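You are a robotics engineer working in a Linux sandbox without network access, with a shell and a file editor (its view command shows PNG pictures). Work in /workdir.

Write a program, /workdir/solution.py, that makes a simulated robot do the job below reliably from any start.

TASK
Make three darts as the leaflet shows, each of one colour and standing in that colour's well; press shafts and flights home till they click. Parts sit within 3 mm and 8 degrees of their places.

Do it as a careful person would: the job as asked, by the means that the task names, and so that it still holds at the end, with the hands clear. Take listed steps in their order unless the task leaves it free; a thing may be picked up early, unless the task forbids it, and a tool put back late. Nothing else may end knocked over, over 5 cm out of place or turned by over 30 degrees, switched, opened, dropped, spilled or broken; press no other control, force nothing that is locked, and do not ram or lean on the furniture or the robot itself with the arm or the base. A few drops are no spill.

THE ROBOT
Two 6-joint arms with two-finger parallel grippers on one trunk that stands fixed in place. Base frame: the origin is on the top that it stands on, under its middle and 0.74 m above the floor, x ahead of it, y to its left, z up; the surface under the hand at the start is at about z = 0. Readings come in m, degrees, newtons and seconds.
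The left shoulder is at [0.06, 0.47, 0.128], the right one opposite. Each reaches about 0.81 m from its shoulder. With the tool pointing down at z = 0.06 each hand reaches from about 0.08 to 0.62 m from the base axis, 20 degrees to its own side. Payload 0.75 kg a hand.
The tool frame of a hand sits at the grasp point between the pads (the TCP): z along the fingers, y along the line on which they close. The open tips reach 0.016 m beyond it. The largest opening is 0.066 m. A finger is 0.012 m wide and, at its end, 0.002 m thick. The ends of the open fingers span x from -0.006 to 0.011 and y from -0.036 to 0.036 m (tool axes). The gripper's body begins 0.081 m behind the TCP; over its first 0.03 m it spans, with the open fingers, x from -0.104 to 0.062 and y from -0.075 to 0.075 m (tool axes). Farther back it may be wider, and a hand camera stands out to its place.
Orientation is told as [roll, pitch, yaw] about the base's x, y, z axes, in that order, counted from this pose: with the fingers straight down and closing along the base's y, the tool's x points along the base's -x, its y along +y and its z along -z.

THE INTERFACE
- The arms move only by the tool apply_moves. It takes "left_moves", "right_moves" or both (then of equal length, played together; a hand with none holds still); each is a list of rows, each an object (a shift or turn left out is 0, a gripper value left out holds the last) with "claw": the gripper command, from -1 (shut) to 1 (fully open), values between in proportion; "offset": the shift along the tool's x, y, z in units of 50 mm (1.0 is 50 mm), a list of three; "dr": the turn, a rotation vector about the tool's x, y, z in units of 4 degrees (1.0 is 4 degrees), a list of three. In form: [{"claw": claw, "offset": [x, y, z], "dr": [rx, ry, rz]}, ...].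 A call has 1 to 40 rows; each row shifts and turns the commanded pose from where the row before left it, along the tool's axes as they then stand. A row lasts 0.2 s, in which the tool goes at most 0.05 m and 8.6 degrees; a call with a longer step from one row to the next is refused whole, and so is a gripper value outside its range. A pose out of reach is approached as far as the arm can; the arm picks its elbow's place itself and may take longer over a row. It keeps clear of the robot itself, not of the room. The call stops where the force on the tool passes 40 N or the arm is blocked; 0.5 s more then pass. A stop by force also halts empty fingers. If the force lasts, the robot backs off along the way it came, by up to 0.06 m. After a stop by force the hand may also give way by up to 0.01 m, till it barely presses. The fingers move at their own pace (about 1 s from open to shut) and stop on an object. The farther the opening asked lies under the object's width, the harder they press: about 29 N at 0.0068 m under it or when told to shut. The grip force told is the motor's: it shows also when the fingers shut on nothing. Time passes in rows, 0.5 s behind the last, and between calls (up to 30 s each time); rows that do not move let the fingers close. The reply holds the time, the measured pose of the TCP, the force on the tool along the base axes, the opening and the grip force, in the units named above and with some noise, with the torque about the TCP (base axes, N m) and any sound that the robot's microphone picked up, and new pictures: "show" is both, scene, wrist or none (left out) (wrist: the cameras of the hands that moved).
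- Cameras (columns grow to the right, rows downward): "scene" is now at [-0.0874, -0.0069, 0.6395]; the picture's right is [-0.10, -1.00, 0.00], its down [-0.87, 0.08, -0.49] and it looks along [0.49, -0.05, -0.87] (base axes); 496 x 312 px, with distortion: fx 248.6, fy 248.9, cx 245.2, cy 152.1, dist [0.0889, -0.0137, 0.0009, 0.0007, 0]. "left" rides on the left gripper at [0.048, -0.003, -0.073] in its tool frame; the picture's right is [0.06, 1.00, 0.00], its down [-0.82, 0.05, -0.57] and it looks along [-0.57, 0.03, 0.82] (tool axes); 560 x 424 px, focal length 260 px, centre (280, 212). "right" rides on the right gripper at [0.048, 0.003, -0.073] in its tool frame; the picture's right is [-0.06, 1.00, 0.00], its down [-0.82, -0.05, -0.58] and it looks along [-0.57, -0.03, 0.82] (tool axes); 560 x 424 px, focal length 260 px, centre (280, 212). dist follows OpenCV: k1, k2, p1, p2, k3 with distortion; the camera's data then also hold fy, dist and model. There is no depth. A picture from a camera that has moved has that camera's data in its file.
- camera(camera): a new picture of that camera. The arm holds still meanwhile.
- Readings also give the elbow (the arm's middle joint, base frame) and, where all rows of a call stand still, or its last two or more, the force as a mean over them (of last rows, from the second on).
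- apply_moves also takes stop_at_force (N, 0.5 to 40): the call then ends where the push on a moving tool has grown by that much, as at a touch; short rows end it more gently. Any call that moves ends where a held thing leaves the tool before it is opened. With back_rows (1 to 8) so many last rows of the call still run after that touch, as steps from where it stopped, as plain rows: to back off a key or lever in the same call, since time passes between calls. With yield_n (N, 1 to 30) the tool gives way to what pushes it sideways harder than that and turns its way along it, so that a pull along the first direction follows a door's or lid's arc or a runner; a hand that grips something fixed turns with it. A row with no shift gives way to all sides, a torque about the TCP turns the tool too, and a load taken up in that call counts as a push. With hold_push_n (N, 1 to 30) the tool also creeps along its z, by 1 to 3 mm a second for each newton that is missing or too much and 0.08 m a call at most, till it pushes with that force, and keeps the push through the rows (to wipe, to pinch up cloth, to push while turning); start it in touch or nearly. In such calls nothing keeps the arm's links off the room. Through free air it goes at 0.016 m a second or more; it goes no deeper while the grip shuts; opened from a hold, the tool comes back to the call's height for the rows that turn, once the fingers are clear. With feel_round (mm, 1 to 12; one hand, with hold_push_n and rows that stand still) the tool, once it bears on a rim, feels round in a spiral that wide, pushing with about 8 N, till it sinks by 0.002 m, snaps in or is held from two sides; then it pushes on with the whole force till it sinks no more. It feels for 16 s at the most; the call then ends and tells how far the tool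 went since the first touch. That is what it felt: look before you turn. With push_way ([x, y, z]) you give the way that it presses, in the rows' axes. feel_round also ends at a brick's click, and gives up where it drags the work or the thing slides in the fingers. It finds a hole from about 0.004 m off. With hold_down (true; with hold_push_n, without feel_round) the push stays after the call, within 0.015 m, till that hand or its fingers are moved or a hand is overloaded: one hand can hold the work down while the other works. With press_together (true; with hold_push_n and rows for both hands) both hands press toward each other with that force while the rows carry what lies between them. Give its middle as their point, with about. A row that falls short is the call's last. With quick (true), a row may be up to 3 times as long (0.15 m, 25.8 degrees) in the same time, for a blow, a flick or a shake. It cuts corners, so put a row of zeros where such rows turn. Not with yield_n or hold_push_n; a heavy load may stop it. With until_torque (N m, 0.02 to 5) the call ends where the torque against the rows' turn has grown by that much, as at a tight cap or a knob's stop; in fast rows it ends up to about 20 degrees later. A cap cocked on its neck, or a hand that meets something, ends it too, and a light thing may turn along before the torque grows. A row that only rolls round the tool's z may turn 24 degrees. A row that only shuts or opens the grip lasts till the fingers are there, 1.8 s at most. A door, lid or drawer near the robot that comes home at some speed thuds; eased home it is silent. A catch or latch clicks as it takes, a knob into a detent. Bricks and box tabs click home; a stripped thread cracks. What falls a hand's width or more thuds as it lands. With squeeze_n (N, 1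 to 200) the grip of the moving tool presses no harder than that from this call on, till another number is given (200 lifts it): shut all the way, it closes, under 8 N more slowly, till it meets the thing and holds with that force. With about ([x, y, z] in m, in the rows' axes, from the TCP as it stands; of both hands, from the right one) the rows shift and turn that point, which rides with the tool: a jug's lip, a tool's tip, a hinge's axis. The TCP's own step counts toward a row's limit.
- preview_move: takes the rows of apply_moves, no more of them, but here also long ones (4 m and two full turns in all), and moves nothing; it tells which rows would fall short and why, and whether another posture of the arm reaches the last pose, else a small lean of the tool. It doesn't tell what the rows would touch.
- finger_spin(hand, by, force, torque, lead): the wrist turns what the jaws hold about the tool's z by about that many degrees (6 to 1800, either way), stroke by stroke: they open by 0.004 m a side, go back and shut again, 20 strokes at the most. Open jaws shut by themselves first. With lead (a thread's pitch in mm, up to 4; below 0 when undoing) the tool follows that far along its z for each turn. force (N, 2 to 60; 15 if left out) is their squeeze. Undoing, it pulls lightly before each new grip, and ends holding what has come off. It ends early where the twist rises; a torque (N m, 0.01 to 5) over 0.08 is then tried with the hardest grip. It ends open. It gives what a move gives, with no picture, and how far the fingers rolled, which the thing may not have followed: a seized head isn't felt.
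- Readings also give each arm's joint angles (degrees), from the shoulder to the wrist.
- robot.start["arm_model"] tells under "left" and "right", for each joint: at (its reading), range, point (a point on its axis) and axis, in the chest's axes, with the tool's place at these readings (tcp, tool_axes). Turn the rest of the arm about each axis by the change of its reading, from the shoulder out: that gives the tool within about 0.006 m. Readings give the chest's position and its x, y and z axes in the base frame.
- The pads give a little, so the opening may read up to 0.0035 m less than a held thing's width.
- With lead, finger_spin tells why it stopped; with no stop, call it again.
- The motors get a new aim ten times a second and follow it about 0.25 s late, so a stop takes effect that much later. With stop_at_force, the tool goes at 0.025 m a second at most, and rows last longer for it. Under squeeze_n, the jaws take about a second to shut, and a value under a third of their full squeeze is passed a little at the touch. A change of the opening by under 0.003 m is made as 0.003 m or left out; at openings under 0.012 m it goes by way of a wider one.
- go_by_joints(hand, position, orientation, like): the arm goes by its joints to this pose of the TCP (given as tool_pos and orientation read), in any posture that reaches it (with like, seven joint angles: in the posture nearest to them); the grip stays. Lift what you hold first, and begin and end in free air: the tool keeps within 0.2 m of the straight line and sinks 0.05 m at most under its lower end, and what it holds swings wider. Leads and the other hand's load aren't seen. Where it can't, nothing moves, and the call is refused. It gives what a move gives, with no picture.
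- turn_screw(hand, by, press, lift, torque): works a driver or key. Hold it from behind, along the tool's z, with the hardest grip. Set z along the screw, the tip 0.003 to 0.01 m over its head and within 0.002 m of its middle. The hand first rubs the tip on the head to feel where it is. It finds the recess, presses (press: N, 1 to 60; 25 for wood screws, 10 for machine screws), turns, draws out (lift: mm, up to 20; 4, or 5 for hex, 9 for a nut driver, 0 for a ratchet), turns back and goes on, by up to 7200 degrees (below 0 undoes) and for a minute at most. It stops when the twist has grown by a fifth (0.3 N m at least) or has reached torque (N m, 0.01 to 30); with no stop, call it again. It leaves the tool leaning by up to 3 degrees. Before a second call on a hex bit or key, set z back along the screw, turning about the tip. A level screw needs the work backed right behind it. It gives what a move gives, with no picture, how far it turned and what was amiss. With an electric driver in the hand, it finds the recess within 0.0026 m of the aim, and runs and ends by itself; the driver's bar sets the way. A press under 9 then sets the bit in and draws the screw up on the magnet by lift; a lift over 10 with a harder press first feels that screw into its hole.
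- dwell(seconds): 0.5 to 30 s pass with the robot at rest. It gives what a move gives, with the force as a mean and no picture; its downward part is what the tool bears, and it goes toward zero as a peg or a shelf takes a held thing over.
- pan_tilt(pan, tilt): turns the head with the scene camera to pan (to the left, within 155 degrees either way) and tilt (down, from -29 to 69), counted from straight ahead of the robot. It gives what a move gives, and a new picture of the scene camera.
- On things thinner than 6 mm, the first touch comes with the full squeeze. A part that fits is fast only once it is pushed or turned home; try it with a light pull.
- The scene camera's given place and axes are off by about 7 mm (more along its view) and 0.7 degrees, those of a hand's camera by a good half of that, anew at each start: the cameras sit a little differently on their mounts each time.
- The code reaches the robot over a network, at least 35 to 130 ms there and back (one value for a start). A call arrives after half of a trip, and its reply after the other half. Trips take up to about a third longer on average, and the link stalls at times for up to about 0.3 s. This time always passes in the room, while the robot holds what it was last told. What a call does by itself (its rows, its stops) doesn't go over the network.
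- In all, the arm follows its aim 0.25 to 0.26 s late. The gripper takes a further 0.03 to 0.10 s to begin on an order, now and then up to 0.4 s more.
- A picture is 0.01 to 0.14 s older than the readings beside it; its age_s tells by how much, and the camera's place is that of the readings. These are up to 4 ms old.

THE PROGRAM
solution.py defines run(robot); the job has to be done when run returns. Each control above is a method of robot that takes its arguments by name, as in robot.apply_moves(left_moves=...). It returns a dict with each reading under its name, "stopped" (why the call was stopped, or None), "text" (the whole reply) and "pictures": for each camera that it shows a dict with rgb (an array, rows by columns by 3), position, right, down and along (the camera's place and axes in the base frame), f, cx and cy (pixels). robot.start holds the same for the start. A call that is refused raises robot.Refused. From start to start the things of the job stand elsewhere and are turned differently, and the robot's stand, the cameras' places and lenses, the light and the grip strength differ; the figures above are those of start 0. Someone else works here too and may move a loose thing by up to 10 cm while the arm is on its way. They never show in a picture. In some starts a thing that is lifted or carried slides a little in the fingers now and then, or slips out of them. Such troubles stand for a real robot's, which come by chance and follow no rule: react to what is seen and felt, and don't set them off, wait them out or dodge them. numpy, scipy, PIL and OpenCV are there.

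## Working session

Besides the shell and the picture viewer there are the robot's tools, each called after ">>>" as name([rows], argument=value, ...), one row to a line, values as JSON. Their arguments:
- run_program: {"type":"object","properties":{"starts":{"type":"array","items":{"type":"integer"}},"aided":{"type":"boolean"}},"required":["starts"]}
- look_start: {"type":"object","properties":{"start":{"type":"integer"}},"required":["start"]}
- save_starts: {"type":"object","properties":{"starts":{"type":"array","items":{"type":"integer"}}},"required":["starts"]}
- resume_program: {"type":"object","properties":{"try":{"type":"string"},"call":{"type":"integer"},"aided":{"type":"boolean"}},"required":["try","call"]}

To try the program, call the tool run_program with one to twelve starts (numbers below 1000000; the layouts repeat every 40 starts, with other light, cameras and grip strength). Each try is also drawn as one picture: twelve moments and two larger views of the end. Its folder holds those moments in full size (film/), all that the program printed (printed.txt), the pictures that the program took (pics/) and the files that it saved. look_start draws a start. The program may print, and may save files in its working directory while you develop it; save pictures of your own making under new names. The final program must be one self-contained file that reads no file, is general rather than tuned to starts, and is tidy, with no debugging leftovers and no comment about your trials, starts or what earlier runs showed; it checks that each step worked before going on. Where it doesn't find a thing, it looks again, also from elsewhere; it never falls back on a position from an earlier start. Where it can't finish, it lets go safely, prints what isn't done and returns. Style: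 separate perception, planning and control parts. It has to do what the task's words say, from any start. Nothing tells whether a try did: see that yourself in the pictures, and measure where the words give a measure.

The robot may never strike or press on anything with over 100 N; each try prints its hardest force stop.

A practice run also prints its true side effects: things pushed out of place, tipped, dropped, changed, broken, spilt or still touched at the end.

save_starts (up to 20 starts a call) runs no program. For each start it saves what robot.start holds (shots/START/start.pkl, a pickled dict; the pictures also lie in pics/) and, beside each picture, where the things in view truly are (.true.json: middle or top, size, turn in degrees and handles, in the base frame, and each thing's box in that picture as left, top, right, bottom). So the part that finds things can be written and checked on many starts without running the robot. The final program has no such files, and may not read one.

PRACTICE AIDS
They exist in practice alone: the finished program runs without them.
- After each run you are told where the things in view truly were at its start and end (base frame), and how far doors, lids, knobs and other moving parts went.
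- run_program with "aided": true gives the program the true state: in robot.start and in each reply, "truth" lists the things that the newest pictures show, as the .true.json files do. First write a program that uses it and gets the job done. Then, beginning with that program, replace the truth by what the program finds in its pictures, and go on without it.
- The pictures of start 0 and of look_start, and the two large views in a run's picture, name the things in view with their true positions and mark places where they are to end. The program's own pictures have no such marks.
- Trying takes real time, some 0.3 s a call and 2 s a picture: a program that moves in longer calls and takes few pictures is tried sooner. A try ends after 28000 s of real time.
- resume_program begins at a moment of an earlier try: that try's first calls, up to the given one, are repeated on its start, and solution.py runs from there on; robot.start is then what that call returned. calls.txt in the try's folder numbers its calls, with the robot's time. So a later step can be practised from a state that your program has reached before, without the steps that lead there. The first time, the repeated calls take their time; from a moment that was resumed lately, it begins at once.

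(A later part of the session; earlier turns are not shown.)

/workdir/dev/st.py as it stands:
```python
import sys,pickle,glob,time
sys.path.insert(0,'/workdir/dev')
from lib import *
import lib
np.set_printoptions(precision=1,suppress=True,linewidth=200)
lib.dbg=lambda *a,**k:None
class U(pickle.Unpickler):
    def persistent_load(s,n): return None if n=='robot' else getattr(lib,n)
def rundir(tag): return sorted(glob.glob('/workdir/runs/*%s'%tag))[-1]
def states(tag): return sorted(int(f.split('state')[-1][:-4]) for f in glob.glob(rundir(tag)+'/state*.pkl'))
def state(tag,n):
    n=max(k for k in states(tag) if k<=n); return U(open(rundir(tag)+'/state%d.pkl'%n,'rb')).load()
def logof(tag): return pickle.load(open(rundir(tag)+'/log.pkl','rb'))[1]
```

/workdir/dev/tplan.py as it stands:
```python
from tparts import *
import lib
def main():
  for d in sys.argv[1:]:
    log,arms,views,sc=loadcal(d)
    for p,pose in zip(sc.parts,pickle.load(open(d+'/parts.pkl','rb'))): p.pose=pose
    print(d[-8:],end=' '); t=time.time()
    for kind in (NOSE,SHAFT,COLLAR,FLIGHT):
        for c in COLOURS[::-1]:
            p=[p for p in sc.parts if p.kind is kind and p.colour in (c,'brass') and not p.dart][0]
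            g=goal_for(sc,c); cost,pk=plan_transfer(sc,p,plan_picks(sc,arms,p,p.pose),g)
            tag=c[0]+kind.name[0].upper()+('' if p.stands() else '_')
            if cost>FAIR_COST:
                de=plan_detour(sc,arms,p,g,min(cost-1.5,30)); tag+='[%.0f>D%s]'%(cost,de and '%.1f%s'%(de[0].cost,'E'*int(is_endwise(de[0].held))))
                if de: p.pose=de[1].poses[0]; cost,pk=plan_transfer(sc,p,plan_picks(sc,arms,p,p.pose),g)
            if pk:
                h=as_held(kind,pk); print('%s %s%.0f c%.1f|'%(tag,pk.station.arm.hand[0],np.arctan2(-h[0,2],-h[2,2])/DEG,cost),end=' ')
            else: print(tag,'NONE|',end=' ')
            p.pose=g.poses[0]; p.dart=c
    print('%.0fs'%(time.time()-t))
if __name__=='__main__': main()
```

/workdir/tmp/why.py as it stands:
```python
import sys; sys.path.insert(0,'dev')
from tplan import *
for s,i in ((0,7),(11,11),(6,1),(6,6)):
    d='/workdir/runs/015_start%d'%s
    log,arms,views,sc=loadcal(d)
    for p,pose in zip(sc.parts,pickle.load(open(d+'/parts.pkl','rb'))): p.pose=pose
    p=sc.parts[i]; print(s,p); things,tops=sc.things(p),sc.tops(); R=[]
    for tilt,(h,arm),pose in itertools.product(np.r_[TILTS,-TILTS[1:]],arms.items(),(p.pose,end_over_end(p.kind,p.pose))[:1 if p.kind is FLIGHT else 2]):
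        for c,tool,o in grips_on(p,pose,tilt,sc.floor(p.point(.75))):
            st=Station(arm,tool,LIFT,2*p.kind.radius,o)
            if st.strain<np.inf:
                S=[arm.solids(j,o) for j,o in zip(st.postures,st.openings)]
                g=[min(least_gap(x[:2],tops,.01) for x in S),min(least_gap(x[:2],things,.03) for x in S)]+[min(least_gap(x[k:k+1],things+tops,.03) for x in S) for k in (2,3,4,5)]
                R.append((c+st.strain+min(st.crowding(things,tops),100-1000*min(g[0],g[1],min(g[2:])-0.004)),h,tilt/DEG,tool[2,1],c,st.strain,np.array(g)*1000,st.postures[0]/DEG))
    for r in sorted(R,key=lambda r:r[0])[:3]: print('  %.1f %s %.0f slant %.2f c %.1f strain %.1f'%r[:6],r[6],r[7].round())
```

View /workdir/tmp/a.png

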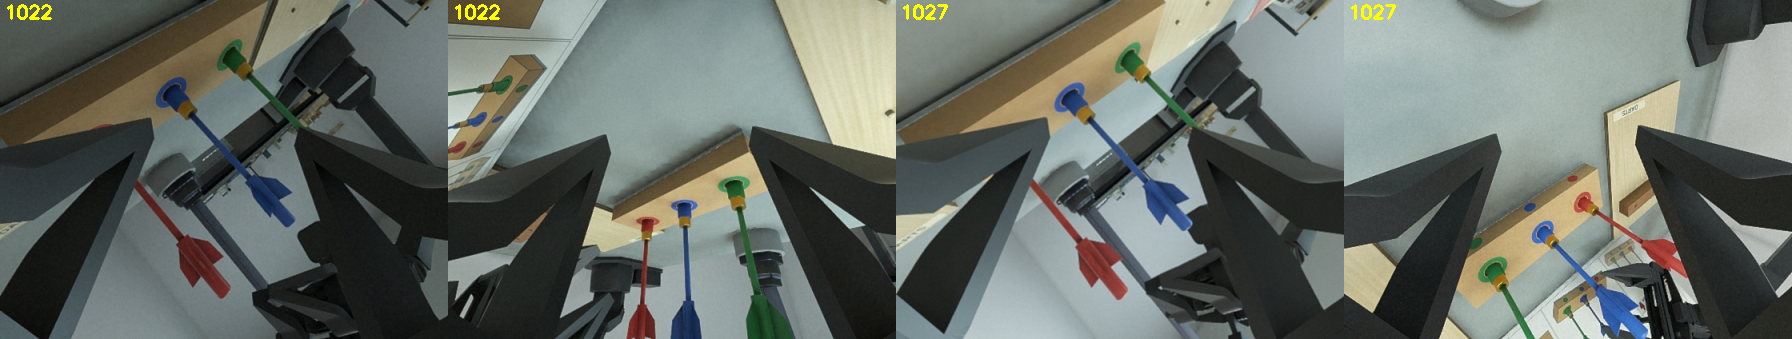

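View /workdir/runs/046_start1023/film.png

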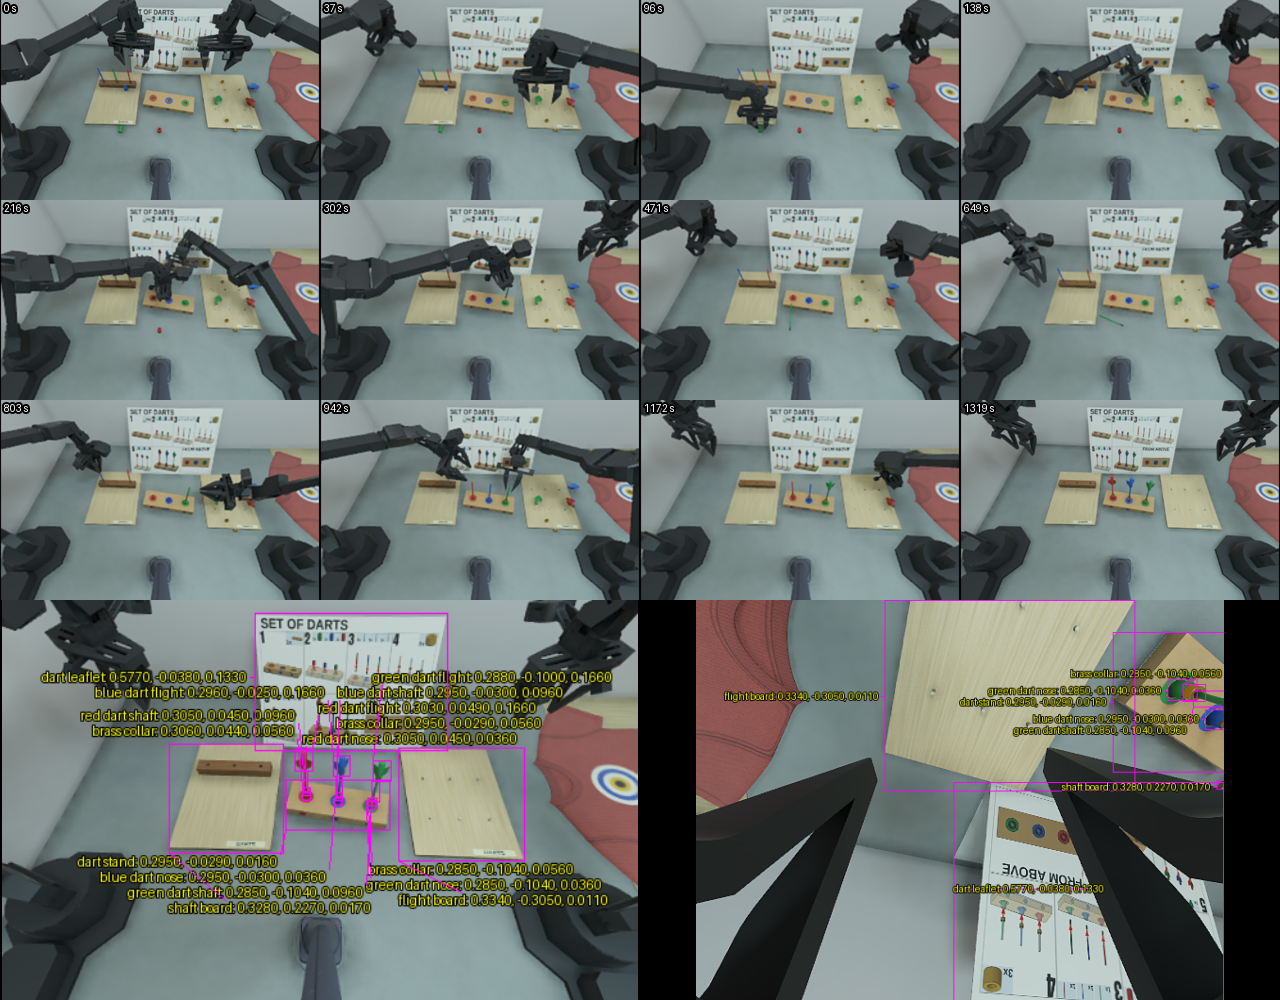

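```bash
cd /workdir; cat src/80_job.py
```

```text
# =============================================================================
# The job
# =============================================================================

ATTEMPTS = 12           # at each step of each dart
REPLANS = 4             # how many plans that find no way count as one attempt
ENTERED = 3.5 * MM      # a part that is this far past a mouth is in it
SINKING_DRIFT = 0.3 * MM        # how far a hand strays from its shoulder as it starts to go down


class Job:
    def __init__(self, robot):
        self.rig = Rig(robot)
        self.arms = self.rig.arms
        self.scene = None
        self.spoilt = set()     # darts that have left their wells
        self.clearings_left = 4     # how many more times a part may be moved just to make room round the stand

    # ---- getting about ----

    def load(self, hand):
        return next((part for part in self.scene.parts if part.hand == hand), None)

    def carried(self, part):
        return self.rig.tool(part.hand) @ part.held

    def free_hands(self, point):
        """The empty hands, the nearer to a point first."""
        return sorted((hand for hand in HANDS if not self.load(hand)),
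                      key=lambda hand: np.linalg.norm(self.arms[hand].shoulder - point))

    def obstacles(self, hand):
        """Everything that a hand has to keep clear of, the other arm and its load included."""
        solids = self.scene.things() + self.scene.tops() + self.rig.solids(partner(hand))
        if load := self.load(partner(hand)):
            solids.append(load.kind.solid.at(self.carried(load)))
        return solids

    def make_room(self, hand, postures):
        """Sends the other hand home if it is in the way of these postures."""
        solids = [solid for joints in postures for solid in self.arms[hand].solids(joints, FULL_OPENING)]
        if least_gap(solids, self.rig.solids(partner(hand)), 30 * MM) < 30 * MM:
            self.go_home(partner(hand))

    def go_home(self, hand):
        if self.scene:
            self.travel(hand, home_joints(self.arms[hand]), alone=True)
        else:
            self.rig.follow(hand, [home_joints(self.arms[hand])])

    def travel(self, hand, joints, opening=None, alone=False):
        """Takes a hand to a posture. Unless it is to manage alone, the other hand makes way if need be."""
        rig, load = self.rig, self.load(hand)
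        widest = max(rig.opening(hand), opening or 0)
        alone = alone or bool(self.load(partner(hand)))
        for margin in ROUTE_MARGINS[:2 if alone else 1]:
            route = plan_route(self.arms[hand], rig.joints[hand], joints, widest, self.obstacles(hand), margin,
                               load and load.kind.solid.at(load.held))
            if route and rig.reaches(hand, route):
                dbg('  travel', hand, len(route), joints / DEG, margin / MM)
                return rig.follow(hand, route, opening)
        if alone:
            self.bar(hand, joints)
        self.go_home(partner(hand))
        self.travel(hand, joints, opening, alone=True)

    def bar(self, hand, joints):
        """Gives up on a posture, and has later plans avoid it."""
        self.arms[hand].barred.append(joints)
        raise NoWay(f'the {hand} hand finds no clear way')

    def retreat(self, hand):
        """Draws an empty hand back along its fingers."""
        rig = self.rig
        rig.glide(hand, plan_retreat(self.arms[hand], rig.tool(hand), rig.opening(hand), self.obstacles(hand)))

    # ---- looking ----

    def overview(self, aside):
        """Views from raised postures all over the table, with the waists turned a little aside."""
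        rig, views = self.rig, []
        for hand, arm in self.arms.items():
            for joints in survey_joints(arm) + np.r_[aside, np.zeros(5)]:
                with contextlib.suppress(NoWay):
                    if self.scene is None and rig.reaches(hand, [joints]):
                        rig.follow(hand, [joints])
                    elif self.scene and least_gap(arm.solids(joints, FULL_OPENING), self.obstacles(hand), 1) > 0.025:
                        self.travel(hand, joints, FULL_OPENING)
                    else:
                        continue
                    views += rig.look(hand)
        return views

    def survey(self):
        """Photographs the table with both hands, calibrates the arms and finds everything anew."""
        views = []
        for aside, earlier in ((0, self.scene), (6 * DEG, None), (-6 * DEG, self.scene)):
            for hand in HANDS:
                self.go_home(hand)
            fresh = self.overview(aside)
            self.rig.balance(fresh)
            views += fresh
            arms = copy.deepcopy(self.arms)
            if scene := calibrate(arms, views, earlier):
                break
        else:
            raise Setback('the stand and the boards are not found')
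        self.arms.update(arms)
        if self.scene:
            scene.take_over(self.scene)
        self.scene = scene
        self.check_darts(views)
        find_parts(scene, views)
        dbg('  survey', scene.stand[:3, 3] / MM, [str(part) for part in scene.missing()])

    def check_stand(self):
        """Looks down on the stand with an empty hand, in case it has been moved."""
        middle, views = carry(self.scene.stand, Z * STAND_TOP), []
        for _ in range(2):
            views += self.look_at(middle, 0.1, fresh_side(middle, views, 65 * DEG, 0.3))
        follow_stand(self.scene, views)

    def check_darts(self, views):
        """Strikes off the darts that are no longer seen in their wells. A lone nose is merely loose again."""
        for dart in COLOURS:
            parts = [part for part in self.scene.parts if part.dart == dart]
            if parts and is_gone(parts[:2][-1], views, self.scene):
                dbg('  review: gone', dart)
                if len(parts) == 1:
                    parts[0].lose(parts[0].point(0.5))
                else:
                    self.spoilt.add(dart)

    def aim_camera(self, hand, marks, wish, subject=None, reserved=(), shunned=()):
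        """Takes an empty hand to where it sees the marks; tells whether there was such a place."""
        scene, shunned = self.scene, list(shunned)
        hiders = scene.things(subject) + scene.tops(sunk=MM) + self.rig.solids(partner(hand))
        for _ in range(4):
            joints = plan_view(self.arms[hand], self.rig.joints[hand], marks, wish,
                               self.obstacles(hand) + list(reserved), hiders, shunned)
            if joints is None:
                break
            with contextlib.suppress(NoWay):
                self.travel(hand, joints, FULL_OPENING, alone=True)
                return True
            shunned.append(joints)
        return False

    def look_at(self, point, radius, wish, subject=None):
        """Views of a place from the nearest empty hand that can see it; none if neither can."""
        for hand in self.free_hands(point):
            if self.aim_camera(hand, point + circle(radius, 0, 8), wish, subject):
                return self.rig.look(hand)
        return []

    def search(self, part, spots):
        """Looks at spots on the table, each from several sides, until a missing part is found."""
        for spot in spots:
            spot, views = np.r_[spot[:2], self.scene.floor(spot) + 25 * MM], []
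            for dip in (65, 40, 40):
                if part.pose is None:
                    views += self.look_at(spot, 30 * MM, fresh_side(spot, views, dip * DEG, 0.24))
                    find_parts(self.scene, views)
                    dbg('  search', part, spot / MM, len(views), part.pose is not None and part.point(0.5) / MM, part.dart)

    def inspect(self, part):
        """Takes close looks at a part, to be sure of how it rests and which end is which."""
        scene, looks = self.scene, []
        for _ in range(3):
            point = part.point(0.5)
            if part.kind is SHAFT:
                looks += self.look_at(point, SHAFT.length / 2, fresh_side(point, looks, 65 * DEG, 0.2), part)
            else:
                looks += self.look_at(point, 10 * MM, end_on(part.pose[:3, 2], point, looks), part)
            views = looks if confirm(part, looks, scene) is False else list(dict.fromkeys(part.views + looks))
            part.lose(point)
            find_parts(scene, views)
            dbg('  inspect', part, part.pose is not None and (part.pose[:3, 2], end_evidence(part, part.pose, looks, scene)), watch=(part, None, looks[-1:]) if part.pose is not None else None)
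            if part.pose is None:
                raise Setback(f'the {part} is not where it was')
            if part.kind is COLLAR or end_evidence(part, part.pose, looks, scene) > PLAIN_EVIDENCE:
                break
        part.inspected = True

    # ---- taking and leaving ----

    def reach_for(self, part, pick):
        """Brings the open fingers round a part, looking at it from just behind the grip and again in it.

        Returns the tool's pose that the grip calls for as the part was last seen.
        """
        rig, hand, tool = self.rig, pick.station.arm.hand, pick.station.tool
        grip, behind, halfway, *_, lifted = pick.station.postures
        self.make_room(hand, pick.station.postures)
        self.travel(hand, behind, pick.station.openings[0])
        if not rig.reaches(hand, [halfway, grip, lifted]):
            self.bar(hand, grip)
        for looks, (leeway, twist) in enumerate(((12 * MM, 25 * DEG), (6 * MM, 10 * DEG), (3 * MM, 10 * DEG))):
            views = rig.look(hand)
            seen = confirm(part, views, self.scene)
            earlier, tool = tool, levelled(part.kind, part.pose) @ invert(pick.held)
            moved = np.linalg.norm(carry(tool, Z * TIP) - carry(earlier, Z * TIP))
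            turned = np.linalg.norm(twist_of(invert(earlier) @ tool)[3:])
            miss = carry(invert(rig.tool(hand)) @ tool, Z * TIP) - Z * TIP
            dbg('  reach', seen, 'moved %.1f turned %.1f' % (moved / MM, turned / DEG), miss / MM, watch=(part, None, views) if looks else None)
            if seen is False or not (seen or looks) or moved > leeway or turned > twist:
                part.lose(part.point(0.5))
                raise Setback(f'the {part} is not where it was')
            if not looks and (moved > 4 * MM or turned > 7 * DEG):
                raise NoWay(f'the {part} calls for another grip')
            if looks == 2 or np.linalg.norm(miss) < 2 * MM:
                return tool
            if not looks:
                rig.glide(hand, tool @ shift(-Z * 12 * MM))
            if not rig.settle(hand, tool, Z * TIP, -tool[:3, 2] * 8 * MM, 1.2 * MM):
                self.bar(hand, grip)

    def pick(self, part, pick):
        """Takes a part and lifts it."""
        rig, kind, hand = self.rig, part.kind, pick.station.arm.hand
        tool = self.reach_for(part, pick)
        held = squared(kind, invert(rig.tool(hand)) @ tool @ as_held(kind, pick))
        part.lose(part.point(0.5))
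        opening = rig.grip(hand, 0, FIN_SQUEEZE if is_by_fin(kind, held) else FULL_SQUEEZE)
        dbg('  grip', opening / MM, rig.reply[hand + '_grip_force'], 'purchase', purchase(kind, held) / MM)
        if not fills(kind, held, opening):
            rig.grip(hand, pick.station.openings[0])
            raise Setback(f'the fingers missed the {part}')
        part.hand, part.held = hand, held
        rig.glide(hand, shift(Z * LIFT) @ rig.tool(hand))

    def hover(self, part, goal):
        """Takes a carried part above its goal and returns the Station there."""
        _, station = plan_place(self.scene, self.arms[part.hand], part, part.held, goal)
        if station is None:
            raise BadGrip(f'the {part} cannot be put in place as it is held')
        self.make_room(part.hand, station.postures)
        self.travel(part.hand, station.postures[-1])
        return station

    def release(self, part):
        """Takes the push off and opens the fingers. The part then counts as missing until it is seen."""
        rig, hand, point = self.rig, part.hand, self.carried(part)[:3, 3]
        rig.relax(hand)
        rig.grip(hand, width_of(part.kind, part.held) + FINGER_ROOM)
        part.lose(point)

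    def set_down(self, part, goal):
        """Leaves a carried part on a spare spot."""
        rig, hand = self.rig, part.hand
        station = self.hover(part, goal)
        rig.glide(hand, shift(Z * 8 * MM) @ station.tool)
        rig.settle(hand, station.tool, part.held[:3, 3], Z * 6 * MM, 2 * MM)
        self.release(part)
        self.retreat(hand)

    def shove(self, part, start, end):
        """Pushes a part along with the shut fingertips, from one Station to another."""
        rig, hand, point = self.rig, start.arm.hand, part.point(0.5)
        self.make_room(hand, start.postures + end.postures)
        self.travel(hand, start.postures[1], 0)
        seen = confirm(part, rig.look(hand), self.scene)
        if seen is False or np.linalg.norm(part.point(0.5) - point) > 4 * MM:
            part.lose(point)
            raise Setback(f'the {part} is not where it was')
        if not rig.settle(hand, start.tool, Z * TIP, -start.tool[:3, 2] * 8 * MM, 1.5 * MM):
            self.bar(hand, start.postures[0])
        part.lose(point + (end.tool - start.tool)[:3, 3])
        rig.glide(hand, end.tool, step=4 * MM)
        self.retreat(hand)

    def dislodge(self, part):
        """Gets a part that cannot be fitted from where it is to any other place: lifted if possible, or pushed."""
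        if picks := plan_picks(self.scene, self.arms, part, part.pose, any_end=True):
            self.pick(part, min(picks, key=lambda pick: pick.cost))
            self.unload(part.hand)
        elif stations := plan_shove(self.scene, self.arms, part):
            self.shove(part, *stations)
        else:
            raise Setback(f'no hand can get at the {part}')

    def clear_round_stand(self):
        """Moves the parts that the darts would box in, before the first shaft goes up."""
        while self.clearings_left and (parts := boxed_in_later(self.scene, self.arms)):
            self.clearings_left -= 1
            dbg(parts[0], 'FREE early by ')
            self.dislodge(parts[0])
            self.search(parts[0], [parts[0].last])
        self.clearings_left = 0

    # ---- fitting ----

    def aligned(self, part, goal, height):
        """The tool pose that holds a carried part upright, some way above its mouth."""
        spin = turn(Z * yaw_of(self.carried(part)[:, 0]))
        return shift(goal.target.point(1) + Z * height) @ spin @ invert(part.held)

    def offset(self, part, goal):
        """From the mouth to a carried part's lower end."""
        return self.carried(part)[:3, 3] - goal.target.point(1)

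    def depth(self, part, goal):
        dbg('   in', self.offset(part, goal) / MM, self.rig.reply[part.hand + '_contact_force'], self.rig.reply[part.hand + '_grip_force'], self.rig.reply.get('heard'))
< truncated lines 304-323 >
...     The watching hand keeps away from the `shunned` postures, and adds its own to them.
        """
        rig, hand, watcher, target = self.rig, part.hand, partner(part.hand), goal.target
        for _ in range(3):
            station, believed = self.hover(part, goal), part.held
            self.watch(part, goal, station, np.cross(rig.tool(hand)[:3, 1], Z), shunned)
            views = self.look_at_load(part)
            if not measure_held(part, views, self.scene):
                raise BadGrip(f'the {part} is not seen in the fingers')
            dbg('   purchase', purchase(part.kind, part.held) / MM)
            if goal.pressed and purchase(part.kind, part.held) < FIRM_PURCHASE:
                raise BadGrip(f'the {part} has slid to the edge of the pads')
            if angle_between(part.held[:3, 2], believed[:3, 2]) < 4 * DEG:
                break
        alignment, height, moves = Alignment(part, target, self.scene), HOVER, 0
        lead = unit((self.arms[hand].shoulder - target.point(1)) * (X + Y)) * SINKING_DRIFT
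        for _ in range(7):
            variances, directions = np.linalg.eigh(alignment.add(views))
            offset, lean = self.offset(part, goal), angle_between(self.carried(part)[:3, 2], Z)
            dbg('  line up', offset / MM, 'lean %.1f' % (lean / DEG), 'sd', np.sqrt(variances) / MM, watch=(part, target, views))
            if height < HOVER and variances[1] > (0.5 * MM) ** 2 and moves < 2:
                moves += 1
                shunned.append(rig.joints[watcher])
                self.watch(part, goal, station, directions[:, 1], shunned)
            elif height < HOVER and np.linalg.norm((offset - lead)[:2]) < 0.8 * MM and lean < 2.5 * DEG:
                break
            else:
                height = 4 * MM if lean < 5 * DEG else HOVER
                rig.settle(hand, shift(lead) @ self.aligned(part, goal, height), part.held[:3, 3], Z * 8 * MM,
                           np.array([0.55, 0.55, 2]) * MM)
            views = self.look_at_load(part)
        shunned.append(rig.joints[watcher])
        return station

    def lower(self, part, goal, drop, free):
        """Lowers a lined-up part by `drop` past the mouth, or until it meets resistance; returns its depth.

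        `free` is the lift force felt in free air. Once a collar is threaded it is
        held so lightly that it turns with the shaft instead of wedging on it.
        """
        rig, hand, start = self.rig, part.hand, self.rig.tool(part.hand)
        first = depth = self.depth(part, goal)
        aim, eased = max(depth, MM), False
        while aim < drop + 6 * MM and not (eased and depth > drop - 2 * MM):
            aim += np.clip(min(depth, (drop - depth) / 1.5), 3 * MM, 20 * MM)
            with contextlib.suppress(NoWay):
                rig.glide(hand, shift(-Z * (aim - first)) @ start, step=max(2.5 * MM, depth / 5), freedom=0)
            depth = self.depth(part, goal)
            expected = goal.pressed or depth > drop - 4 * MM
            if part.kind is COLLAR and depth > ENTERED and not eased:
                eased = rig.grip(hand, 0, squeeze=3)
            elif rig.lift_force(hand) > free + (3.5 if expected else 6) or aim > depth + 7 * MM:
                break
        return depth

    def ease_in(self, part, goal, free):
        """Draws a part that has caught on the rim back over the mouth under a light push; tells whether it sinks."""
        rig, hand, line = self.rig, part.hand, self.aligned(part, goal, 0)
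        caught = depth = self.depth(part, goal)
        for _ in range(6):
            excess = rig.lift_force(hand) - free - 5
            rig.push(hand, shift(-Z * depth) @ line, 0.5 * excess * Z)
            depth = self.depth(part, goal)
            if depth > max(caught + 1.5 * MM, ENTERED):
                dbg('  EASED', part)
                return True
        return False

    def press(self, part, goal, free, clicks):
        """Pushes a part down ever harder, until the robot's count of clicks is reached or it will not go in."""
        rig, hand, line = self.rig, part.hand, self.aligned(part, goal, 0)
        depth = self.depth(part, goal)
        for _ in range(16):
            force = rig.lift_force(hand) - free
            astray = np.linalg.norm(self.offset(part, goal)[:2]) > 7 * MM or depth > goal.depth + 8 * MM
            if rig.clicks >= clicks or astray or force > (28 if depth > 5 * MM else 8):
                break
            rig.push(hand, shift(-Z * depth) @ line, -3 * Z)
            depth = self.depth(part, goal)

    def has_entered(self, part, goal):
        """Takes the push off a part and looks whether its lower end is inside the mouth."""
        self.rig.relax(part.hand)
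        views = self.look_at_load(part)
        if measure_held(part, views, self.scene):
            with contextlib.suppress(Setback):
                Alignment(part, goal.target, self.scene).add(views)
        dbg('  entered?', self.offset(part, goal) / MM, watch=(part, goal.target, views))
        return self.depth(part, goal) > ENTERED / 2 and np.linalg.norm(self.offset(part, goal)[:2]) < 3 * MM

    def drive(self, part, goal, station):
        """Takes a lined-up part down to its seat, pressing it if it has to click; tells whether it has entered."""
        rig, host = self.rig, goal.target
        free, clicks = rig.lift_force(part.hand), rig.clicks + 1 + host.unclicked
        drop = goal.depth - np.clip((station.tool @ part.held - goal.poses[0])[2, 3], 0, max(goal.slides))
        depth = self.lower(part, goal, drop, free)
        if depth < ENTERED + MM and self.ease_in(part, goal, free):
            depth = self.lower(part, goal, drop, free)
        if not goal.pressed:
            return depth > (ENTERED if part.kind is COLLAR else max(0.65 * drop, ENTERED + MM))
        for _ in range(3):
            self.press(part, goal, free, clicks)
            if rig.clicks >= clicks:
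                break
            if rig.clicks < clicks - host.unclicked and not self.has_entered(part, goal):
                return False
        part.unclicked = rig.clicks < clicks
        host.unclicked &= part.unclicked
        return True

    def insert(self, part, dart):
        """Puts a carried part in its place on a dart, and makes sure that it is there."""
        rig, scene, hand, shunned = self.rig, self.scene, part.hand, []
        for _ in range(4):
            goal = goal_for(scene, dart)
            station = self.line_up(part, goal, shunned)
            _save(self, part, goal, station)
            if self.drive(part, goal, station):
                break
            dbg('  JAM', part)
            self.withdraw(hand)
            if not part.hand:
                raise Setback(f'the {part} was pushed out of the fingers')
        else:
            raise BadGrip(f'the {part} does not go in')
        seated = scene.seat(dart) @ turn(Z * yaw_of(self.carried(part)[:, 0]))
        sure = goal.pressed and not part.unclicked
        self.release(part)
        if sure:
            part.pose, part.dart = seated, dart
        self.retreat(hand)
        if not sure:
            views = rig.look(hand, partner(hand))
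            find_parts(scene, views)
            self.search(part, [seated[:3, 3]])
            dbg('  placed', part, part.dart, len(part.views), part.pose is not None and refine([f := resting_fit(part, part.pose)], part.views, scene) is not None and np.array([f.support([v]) for v in part.views]) * 10, 'NOCLICK' * goal.pressed, watch=(part, goal.target, views))
            if part.kind is NOSE and part.pose is not None and not (
                    part.dart and hole_evidence(part, part.pose, views, scene) > PLAIN_EVIDENCE):
                self.inspect(part)
        if scene.wanted(dart) is part.kind:
            raise Setback(f'the {part} did not end in its place')

    # ---- the steps ----

    def fetch(self, kind, dart):
        """Picks up a dart's next part, by way of a spare spot if it lies awkwardly, and returns it."""
        scene, goal = self.scene, goal_for(self.scene, dart)
        choice = [part for part in scene.parts
                  if part.kind is kind and not part.dart and part.colour in (dart, 'brass')]
        for detours_left in (2, 1, 0):
            for part in choice:
                if part.pose is not None and not part.stands() and kind is not FLIGHT and not part.inspected:
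                    self.inspect(part)
            plans = [(*plan_transfer(scene, part, plan_picks(scene, self.arms, part, part.pose), goal), part)
                     for part in choice if part.pose is not None]
            if not plans:
                raise Setback(f'the {choice[0]} is not found')
            cost, pick, part = min(plans, key=lambda plan: plan[0])
            detour = (detours_left and cost > FAIR_COST
                      and plan_detour(scene, self.arms, part, goal, min(cost - 1.5, WORST_COST)))
            if detour:
                dbg(part, 'DETOUR', cost, detour[0].cost, is_endwise(detour[0].held))
                self.pick(part, detour[0])
                self.set_down(part, detour[1])
            elif pick:
                dbg(part, 'by', pick.station.arm.hand, 'cost %.1f' % cost, 'tilt', angle_between(Z, -as_held(kind, pick)[:3, 2]) / DEG)
                self.pick(part, pick)
                return part
            elif detours_left:
                dbg(part, 'FREE by ')
                self.dislodge(part)
            else:
                break
            self.search(part, [part.last])
        raise Setback(f'no hand can take the {choice[0]} to its place')

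    def withdraw(self, hand):
        """Draws a hand away from what it may touch: back if it is empty, up with its load."""
        rig, load = self.rig, self.load(hand)
        rig.relax(hand)
        if load and not fills(load.kind, load.held, rig.opening(hand)):
            load.lose(self.carried(load)[:3, 3])
            print(f'The {load} has slipped out of the fingers.')
            load = None
        with contextlib.suppress(NoWay):
            if load:
                solid = load.kind.solid.at(self.carried(load))
                lowest = solid.points[:, 2].min()
                tops = [other.point(1)[2] for other in self.scene.others()
                        if other.solid().gap(solid, 5 * MM) < 5 * MM]
                rig.glide(hand, shift(Z * (max(tops + [lowest]) + 15 * MM - lowest)) @ rig.tool(hand))
            elif least_gap(rig.solids(hand), self.obstacles(hand), 15 * MM) < 15 * MM:
                self.retreat(hand)

    def unload(self, hand):
        """Leaves what a hand carries on a clear spot."""
        if part := self.load(hand):
            goal = plan_set_down(self.scene, self.arms[hand], part, self.rig.tool(hand))
            if goal is None:
                raise Setback(f'there is no place to leave the {part}')
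            self.set_down(part, goal)

    def recover(self, setback, failures):
        """Gets clear after a setback and looks at how things now are, the more thoroughly the more often it came."""
        afresh = failures % 2 == 0
        for hand in HANDS:
            self.withdraw(hand)
        if any(map(self.load, HANDS)):
            self.check_stand()
        for hand in HANDS if afresh or isinstance(setback, BadGrip) else ():
            self.unload(hand)
        for part in self.scene.missing():
            if part.last is not None:
                self.search(part, [part.last])
        if len(self.free_hands(0 * Z)) == 2 and (afresh or self.scene.missing()):
            self.survey()
        for part in self.scene.missing() if failures == 3 else ():
            self.search(part, search_spots(self.scene.stand[:3, 3] if part.last is None else part.last))

    def begin(self):
        """Makes the first survey, more than once if need be; tells whether the furniture is found."""
        for _ in range(3):
            try:
                self.survey()
                return True
            except Exception as setback:
                print(f'Setback at the first look: {setback}.')
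        return False

    def assemble(self):
        """Takes the leaflet's steps in order, each for all three darts."""
        failures, blocks, trouble = Counter(), 0, None
        while steps := [(kind, dart) for kind in STEPS for dart in COLOURS[::-1] if dart not in self.spoilt
                        and self.scene.wanted(dart) is kind and failures[kind, dart] < ATTEMPTS]:
            kind, dart = steps[0]
            try:
                if trouble:
                    self.recover(*trouble)
                    trouble = None
                    continue
                _save(self)
                for hand in HANDS:
                    if (load := self.load(hand)) and (load.kind is not kind or load.colour not in (dart, 'brass')):
                        self.unload(hand)
                if kind is SHAFT:
                    self.clear_round_stand()
                self.insert(self.load('left') or self.load('right') or self.fetch(kind, dart), dart)
            except Exception as setback:
                print(f'Setback with the {dart} dart: {setback}.')
                dbg('SETBACK', dart, kind.name, setback, '' if isinstance(setback, Setback) else traceback.format_exc())
                replan = isinstance(setback, NoWay) and len(self.free_hands(0 * Z)) == 2
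                blocks += replan
                counted = not replan or blocks % REPLANS == 0
                failures[kind, dart] += counted
                trouble = None if trouble else (setback, failures[kind, dart] if counted else 1)

    def finish(self):
        """Empties the hands, takes a last look at the darts and gets clear of them."""
        def last_look(hand):
            middle, across = carry(self.scene.stand, Z * 0.1), self.scene.stand[:3, 1]
            if self.aim_camera(hand, middle + circle(60 * MM, 0, 8), side_on(across, 0.24)):
                views.extend(self.rig.look(hand))

        views = []
        for action, hand in itertools.product((self.unload, last_look, self.go_home), HANDS):
            try:
                action(hand)
            except Exception as setback:
                print(f'Setback at the end: {setback}.')
        if views:
            self.check_darts(views)

    def shortcomings(self):
        """What is not done, in words."""
        for dart in COLOURS:
            if dart in self.spoilt:
                yield f'the {dart} dart is no longer seen in its well'
            elif kind := self.scene.wanted(dart):
                yield f'the {dart} dart still needs its {kind.name}'
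        yield from (f'the {part} was not heard to click' for part in self.scene.parts if part.unclicked)


def run(robot):
    job = Job(robot)
    if not job.begin():
        print('Not done: no dart is made.')
        return
    job.assemble()
    job.finish()
    print('\n'.join(f'Not done: {lack}.' for lack in job.shortcomings()) or 'All three darts are made.')
```

```bash
cd /workdir; awk '{print substr($0,1,150)}' runs/046_start1023/calls.txt | sed -n '170,300p'
```

```text
170 252.1 s apply_moves
171 252.3 s preview_move
172 255.1 s apply_moves
173 255.5 s preview_move
174 257.1 s apply_moves
175 257.9 s preview_move
176 262.2 s apply_moves
177 263.0 s apply_moves
178 265.3 s apply_moves
179 267.1 s apply_moves
180 268.9 s apply_moves
181 269.8 s apply_moves
182 271.4 s apply_moves
183 272.5 s apply_moves
184 273.5 s apply_moves
185 274.6 s apply_moves
186 275.4 s apply_moves
187 276.4 s apply_moves
188 277.9 s apply_moves
189 278.7 s apply_moves
190 280.4 s preview_move
191 286.1 s apply_moves
192 286.2 s preview_move
193 287.0 s apply_moves
194 288.5 s apply_moves
195 290.4 s apply_moves
196 291.2 s apply_moves
197 292.5 s apply_moves
198 293.7 s apply_moves
199 293.9 s preview_move
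200 298.0 s apply_moves
201 298.4 s preview_move
202 302.1 s apply_moves
203 303.0 s preview_move
204 307.6 s apply_moves
205 308.5 s apply_moves
206 311.1 s apply_moves
207 312.9 s apply_moves
208 314.8 s apply_moves
209 316.6 s apply_moves
210 318.5 s apply_moves
211 320.3 s apply_moves
212 322.1 s apply_moves
213 323.0 s apply_moves
214 324.1 s apply_moves
215 325.1 s apply_moves
216 326.0 s apply_moves
217 327.0 s preview_move
218 331.1 s apply_moves
219 331.9 s apply_moves
220 333.4 s preview_move
221 337.4 s apply_moves
222 338.2 s apply_moves
223 338.8 s preview_move
224 341.4 s apply_moves
225 341.6 s preview_move
226 342.4 s apply_moves
227 343.4 s preview_move
228 348.1 s apply_moves
229 348.9 s apply_moves
230 351.2 s apply_moves
231 353.0 s apply_moves
232 354.9 s apply_moves
233 356.7 s apply_moves
234 358.5 s apply_moves
235 359.4 s apply_moves
236 360.7 s preview_move
237 364.9 s apply_moves
238 365.8 s apply_moves
239 367.8 s apply_moves
240 369.7 s apply_moves
241 371.5 s apply_moves
242 373.5 s apply_moves
243 375.4 s apply_moves
244 376.2 s apply_moves
245 377.3 s apply_moves
246 378.4 s apply_moves
247 379.2 s apply_moves
248 380.2 s preview_move
249 382.4 s apply_moves
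250 383.3 s apply_moves
251 384.5 s preview_move
252 389.4 s apply_moves
253 390.2 s apply_moves
254 390.7 s preview_move
255 395.6 s apply_moves
256 396.0 s preview_move
257 399.2 s apply_moves
258 400.5 s apply_moves
259 402.3 s apply_moves
260 403.3 s apply_moves
261 404.3 s apply_moves
262 405.8 s apply_moves
263 406.2 s preview_move
264 407.6 s apply_moves
265 408.5 s apply_moves
266 409.0 s preview_move
267 411.4 s apply_moves
268 411.5 s preview_move
269 412.4 s apply_moves
270 412.6 s preview_move
271 414.6 s apply_moves
272 415.4 s apply_moves
273 415.6 s preview_move
274 418.7 s apply_moves
275 419.5 s apply_moves
276 419.7 s preview_move
277 423.8 s apply_moves
278 424.6 s apply_moves
279 424.9 s preview_move
280 427.7 s apply_moves
281 428.5 s apply_moves
282 428.7 s preview_move
283 430.5 s apply_moves
284 431.4 s apply_moves
285 431.6 s preview_move
286 432.8 s apply_moves
287 433.6 s apply_moves
288 433.9 s preview_move
289 435.5 s apply_moves
290 436.4 s apply_moves
291 436.6 s preview_move
292 439.0 s apply_moves
293 439.8 s apply_moves
294 440.0 s preview_move
295 443.0 s apply_moves
296 443.8 s apply_moves
297 444.0 s preview_move
298 446.1 s apply_moves
299 446.9 s apply_moves
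300 447.1 s preview_move
```

```bash
cd /workdir; ls runs/046_start1023/pics/*.png | sed 's/.*\///' | sort -n | awk -F_ '$1>=190 && $1<=262' | tr '\n' ' '; cat dev/tile.py; grep -n "not seen where it should be" -B28 -A25 src/50_parts.py
```

```text
190_right.png 195_left.png 198_left.png 208_left.png 208_right.png 213_left.png 213_right.png 221_left.png 221_right.png 226_left.png 229_left.png 239_left.png 239_right.png 248_left.png 248_right.png 254_right.png 258_right.png # tile.py tag cols call ... : the debug tiles of those calls -> tmp/a.png
import sys,glob,re,cv2,numpy as np
d=sorted(glob.glob('/workdir/runs/*%s'%sys.argv[1]))[-1]; cols=int(sys.argv[2]); want=set(map(int,sys.argv[3:]))
T=[]
for k in range(len(glob.glob(d+'/tiles*.png'))):
    im=cv2.imread(d+'/tiles%d.png'%k); T+=[im[y:y+220,x:x+220] for y in range(0,len(im),220) for x in range(0,1760,220)]
calls=list(map(int,open(d+'/tiles.txt').read().split()))
T=[t for t,c in zip(T,calls) if c in want]; T+=[T[0]*0]*(-len(T)%cols)
cv2.imwrite('/workdir/tmp/a.png',np.vstack([np.hstack(T[i:i+cols]) for i in range(0,len(T),cols)]))
419-
420-class Alignment:
421-    """A carried part and what it is to enter, fitted together to all the views taken of them."""
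422-
423-    def __init__(self, part, target, scene):
424-        self.part, self.target, self.scene = part, target, scene
425-        self.fits = [held_fit(part, part.held), resting_fit(target, target.pose, 1.5 * MM)]
426-        self.fits[0].spread[4] = 2 * DEG
427-        self.views = []
428-
429-    def add(self, views):
430-        """Updates both poses, and returns the covariance of the level offset between end and mouth."""
431-        for view in views:
432-            if view.wobble == BETWEEN_ARMS:
433-                load = self.part.kind.painted.at(view.tools[self.part.hand] @ self.part.held)
434-                register(view, visible_outline(view, load), self.part.colour)
435-        drifts = [0 * Z] if self.views else [0 * Z, views[-1].drift(self.target.point(1))]
436-        self.views += views
437-        load, host = self.fits
438-        trials = [[replace(load, start=load.start @ turn(Z * spin)),
439-                   replace(host, start=shift(drift) @ host.start, pivot=shift(drift) @ host.pivot)]
440-                  for drift in drifts for spin in self.part.kind.spins]
441-        covariances = [refine(fits, self.views, self.scene, (6, 3, 2, 2)) for fits in trials]
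442-        best = max(range(len(trials)), key=lambda i: sum(fit.support() for fit in trials[i]) + 0.03 * (i == 0))
443-        self.fits = trials[best]
444-        for fit in self.fits:
445-            dbg('    support', fit.part, np.array([fit.support([view]) for view in views]) * 10, [round(v) for v in fit.outline.values()], fit.state[:3] / MM, fit.state[3:] / DEG)
446-            if fit.best_support(views) < 0.35:
447:                raise Setback(f'the {fit.part} is not seen where it should be')
448-            fit.adopt()
449-        tool = views[-1].tools[self.part.hand]
450-        rows = [np.c_[np.eye(3), np.cross(np.eye(3), point).T] @ twist_map(pivot) for point, pivot in (
451-            (carry(tool, self.part.held[:3, 3]), tool @ self.fits[0].pivot),
452-            (self.target.point(1), self.fits[1].pivot))]
453-        offset = np.c_[rows[0], -rows[1]][:2]
454-        return offset @ covariances[best] @ offset.T
455-
456-
```

```bash
cd /workdir; cat > dev/mont.py <<'E'
# mont.py run cols names... : those pictures of a run -> tmp/a.png
import sys,glob,cv2,numpy as np
d=sorted(glob.glob('/workdir/runs/*%s'%sys.argv[1]))[-1]; cols=int(sys.argv[2]); T=[]
for n in sys.argv[3:]:
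    im=cv2.imread(d+'/pics/%s.png'%n); im=cv2.resize(im,(560,424)); cv2.putText(im,n,(4,18),0,0.6,(0,255,255),2); T.append(im)
T+=[T[0]*0]*(-len(T)%cols)
cv2.imwrite('/workdir/tmp/a.png',np.vstack([np.hstack(T[i:i+cols]) for i in range(0,len(T),cols)]))
E
dev/py dev/mont.py 046_start1023 3 208_left 208_right 213_left 213_right 221_left 221_right 239_left 239_right 248_right
```

```text
(no output)
```

View /workdir/tmp/a.png

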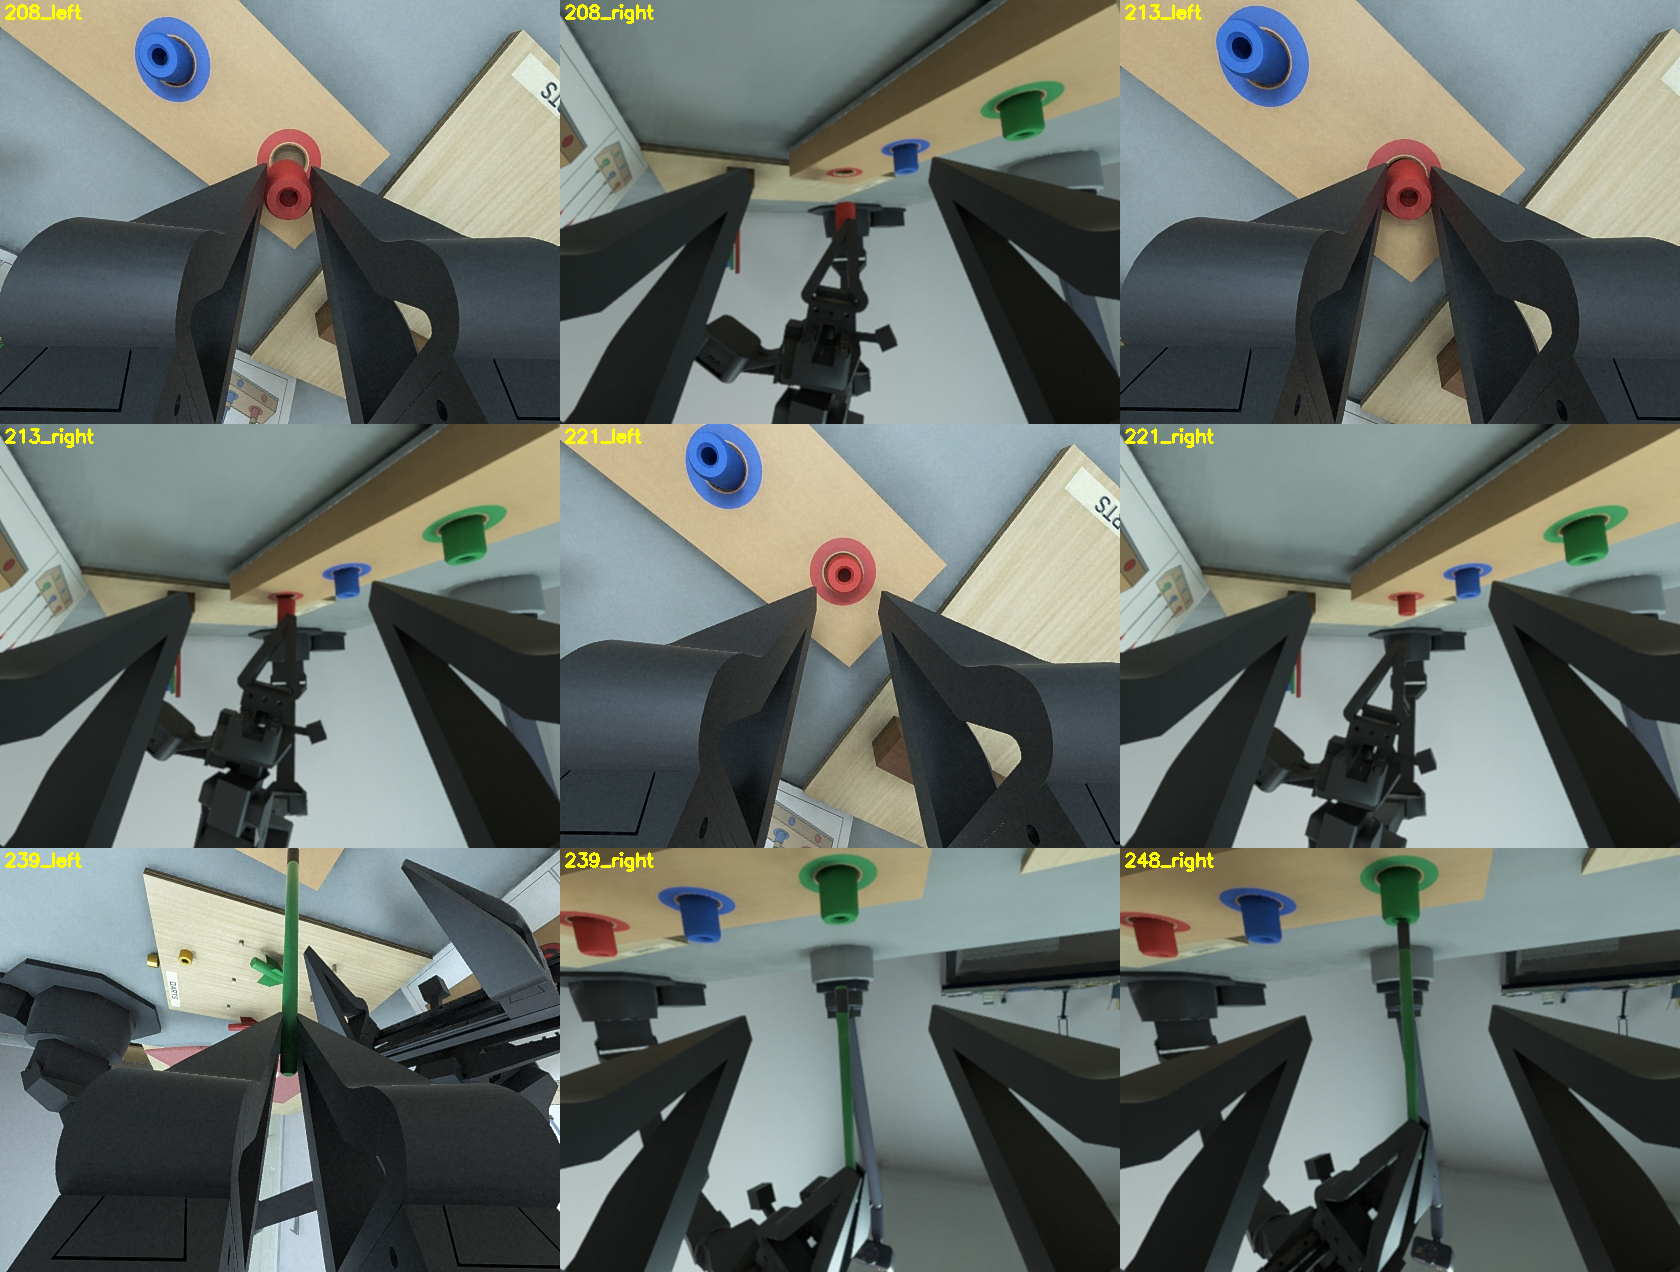

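```bash
cd /workdir; ls runs/046_start1023/pics/*.png | sed 's/.*\///' | sort -n | awk -F_ '$1>=248 && $1<=340' | tr '\n' ' '; for n in 239_right 248_right 254_right 258_right; do cat runs/046_start1023/pics/$n.json | head -c 600; echo; done; sed -n 1,12p runs/046_start1023/calls.txt; cat dev/why.py | head -40
```

```text
248_left.png 248_right.png 254_right.png 258_right.png 265_left.png 265_right.png 272_left.png 272_right.png 275_left.png 275_right.png 281_left.png 281_right.png 288_right.png 291_right.png 304_left.png 311_left.png 314_left.png 318_left.png 321_left.png 324_left.png 327_left.png 330_left.png 333_left.png 336_left.png 339_right.png {"position": [0.4084, -0.1462, 0.0878], "right": [-0.3799, -0.9227, 0.066], "down": [0.1521, 0.008, 0.9884], "along": [-0.9124, 0.3854, 0.1373], "f": 259.6, "cx": 280.0, "cy": 212.0, "age_s": 0.119}
{"position": [0.4087, -0.1453, 0.0871], "right": [-0.3791, -0.9231, 0.0656], "down": [0.1535, 0.0072, 0.9881], "along": [-0.9126, 0.3846, 0.1391], "f": 259.6, "cx": 280.0, "cy": 212.0, "age_s": 0.118}
{"position": [0.3823, -0.178, 0.2064], "right": [-0.3121, 0.6778, 0.6657], "down": [0.9482, 0.1779, 0.2634], "along": [0.0601, 0.7133, -0.6982], "f": 259.6, "cx": 280.0, "cy": 212.0, "age_s": 0.118}
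{"position": [0.1768, -0.2245, 0.1557], "right": [-0.4076, 0.6699, 0.6205], "down": [0.7194, -0.1829, 0.6701], "along": [0.5624, 0.7195, -0.4074], "f": 259.6, "cx": 280.0, "cy": 212.0, "age_s": 0.113}
1 2.0 s apply_moves
2 3.6 s apply_moves
3 3.8 s preview_move
4 5.8 s apply_moves
5 6.7 s apply_moves
6 6.9 s preview_move
7 9.9 s apply_moves
8 10.8 s apply_moves
9 10.9 s preview_move
10 14.8 s apply_moves
11 15.6 s apply_moves
12 15.8 s preview_move
# why.py tag call kind colour : which grips nearly work
from st import *
job=state(sys.argv[1],int(sys.argv[2]))[0]; sc=job.scene; kind=getattr(lib,sys.argv[3].upper())
p=[p for p in sc.parts if p.kind is kind and not p.dart and p.colour==sys.argv[4]][0]
print('at',p.point(.5)/MM,'axis',p.pose[:3,2],'stand frame',carry(invert(sc.stand),p.point(.5))/MM,'gap',least_gap([p.solid()],sc.tops()[:1],.2)/MM,least_gap([p.solid()],sc.things(p),.2)/MM)
t=time.time(); print('picks',[(round(k.cost,1),k.station.arm.hand) for k in plan_picks(sc,job.arms,p,p.pose,any_end=True)],'%.1fs'%(time.time()-t))
t=time.time(); sh=plan_shove(sc,job.arms,p); print('shove',sh and (sh[0].arm.hand,(sh[1].tool-sh[0].tool)[:3,3]/MM,sh[0].tool[:3,2]),'%.1fs'%(time.time()-t))
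if len(sys.argv)>5:
  pose=grounded(sc,kind,p.pose); things,tops=sc.things(p),sc.tops()
  floors = {sc.floor(carry(pose, Z * 0.75 * kind.length) + aside) for aside in circle(18 * MM, 0, 12)}
  def show(name,grips):
    best=[]; n=0
    for (cost,tool,op),arm in itertools.product(list(grips),job.arms.values()):
        n+=1; st=Station(arm,tool,LIFT,width_of(kind,invert(tool)@pose),op)
        if st.strain<np.inf:
            so=[arm.solids(j,o) for j,o in zip(st.postures,st.openings)]
            best.append(tuple(round(float(x)/MM,1) for x in (min(least_gap(s[:2],tops,.02) for s in so),min(least_gap(s[:2],things,.02) for s in so),min(least_gap(s[2:],things+tops,.05) for s in so)-.004)))
    print(name,n,len(best),sorted(best,key=lambda b:-min(b))[:2])
  for tilt in np.r_[TILTS[:7],-TILTS[1:7]]: show('side %.0f'%(tilt/DEG),side_grips(kind,pose,floors,tilt))
```

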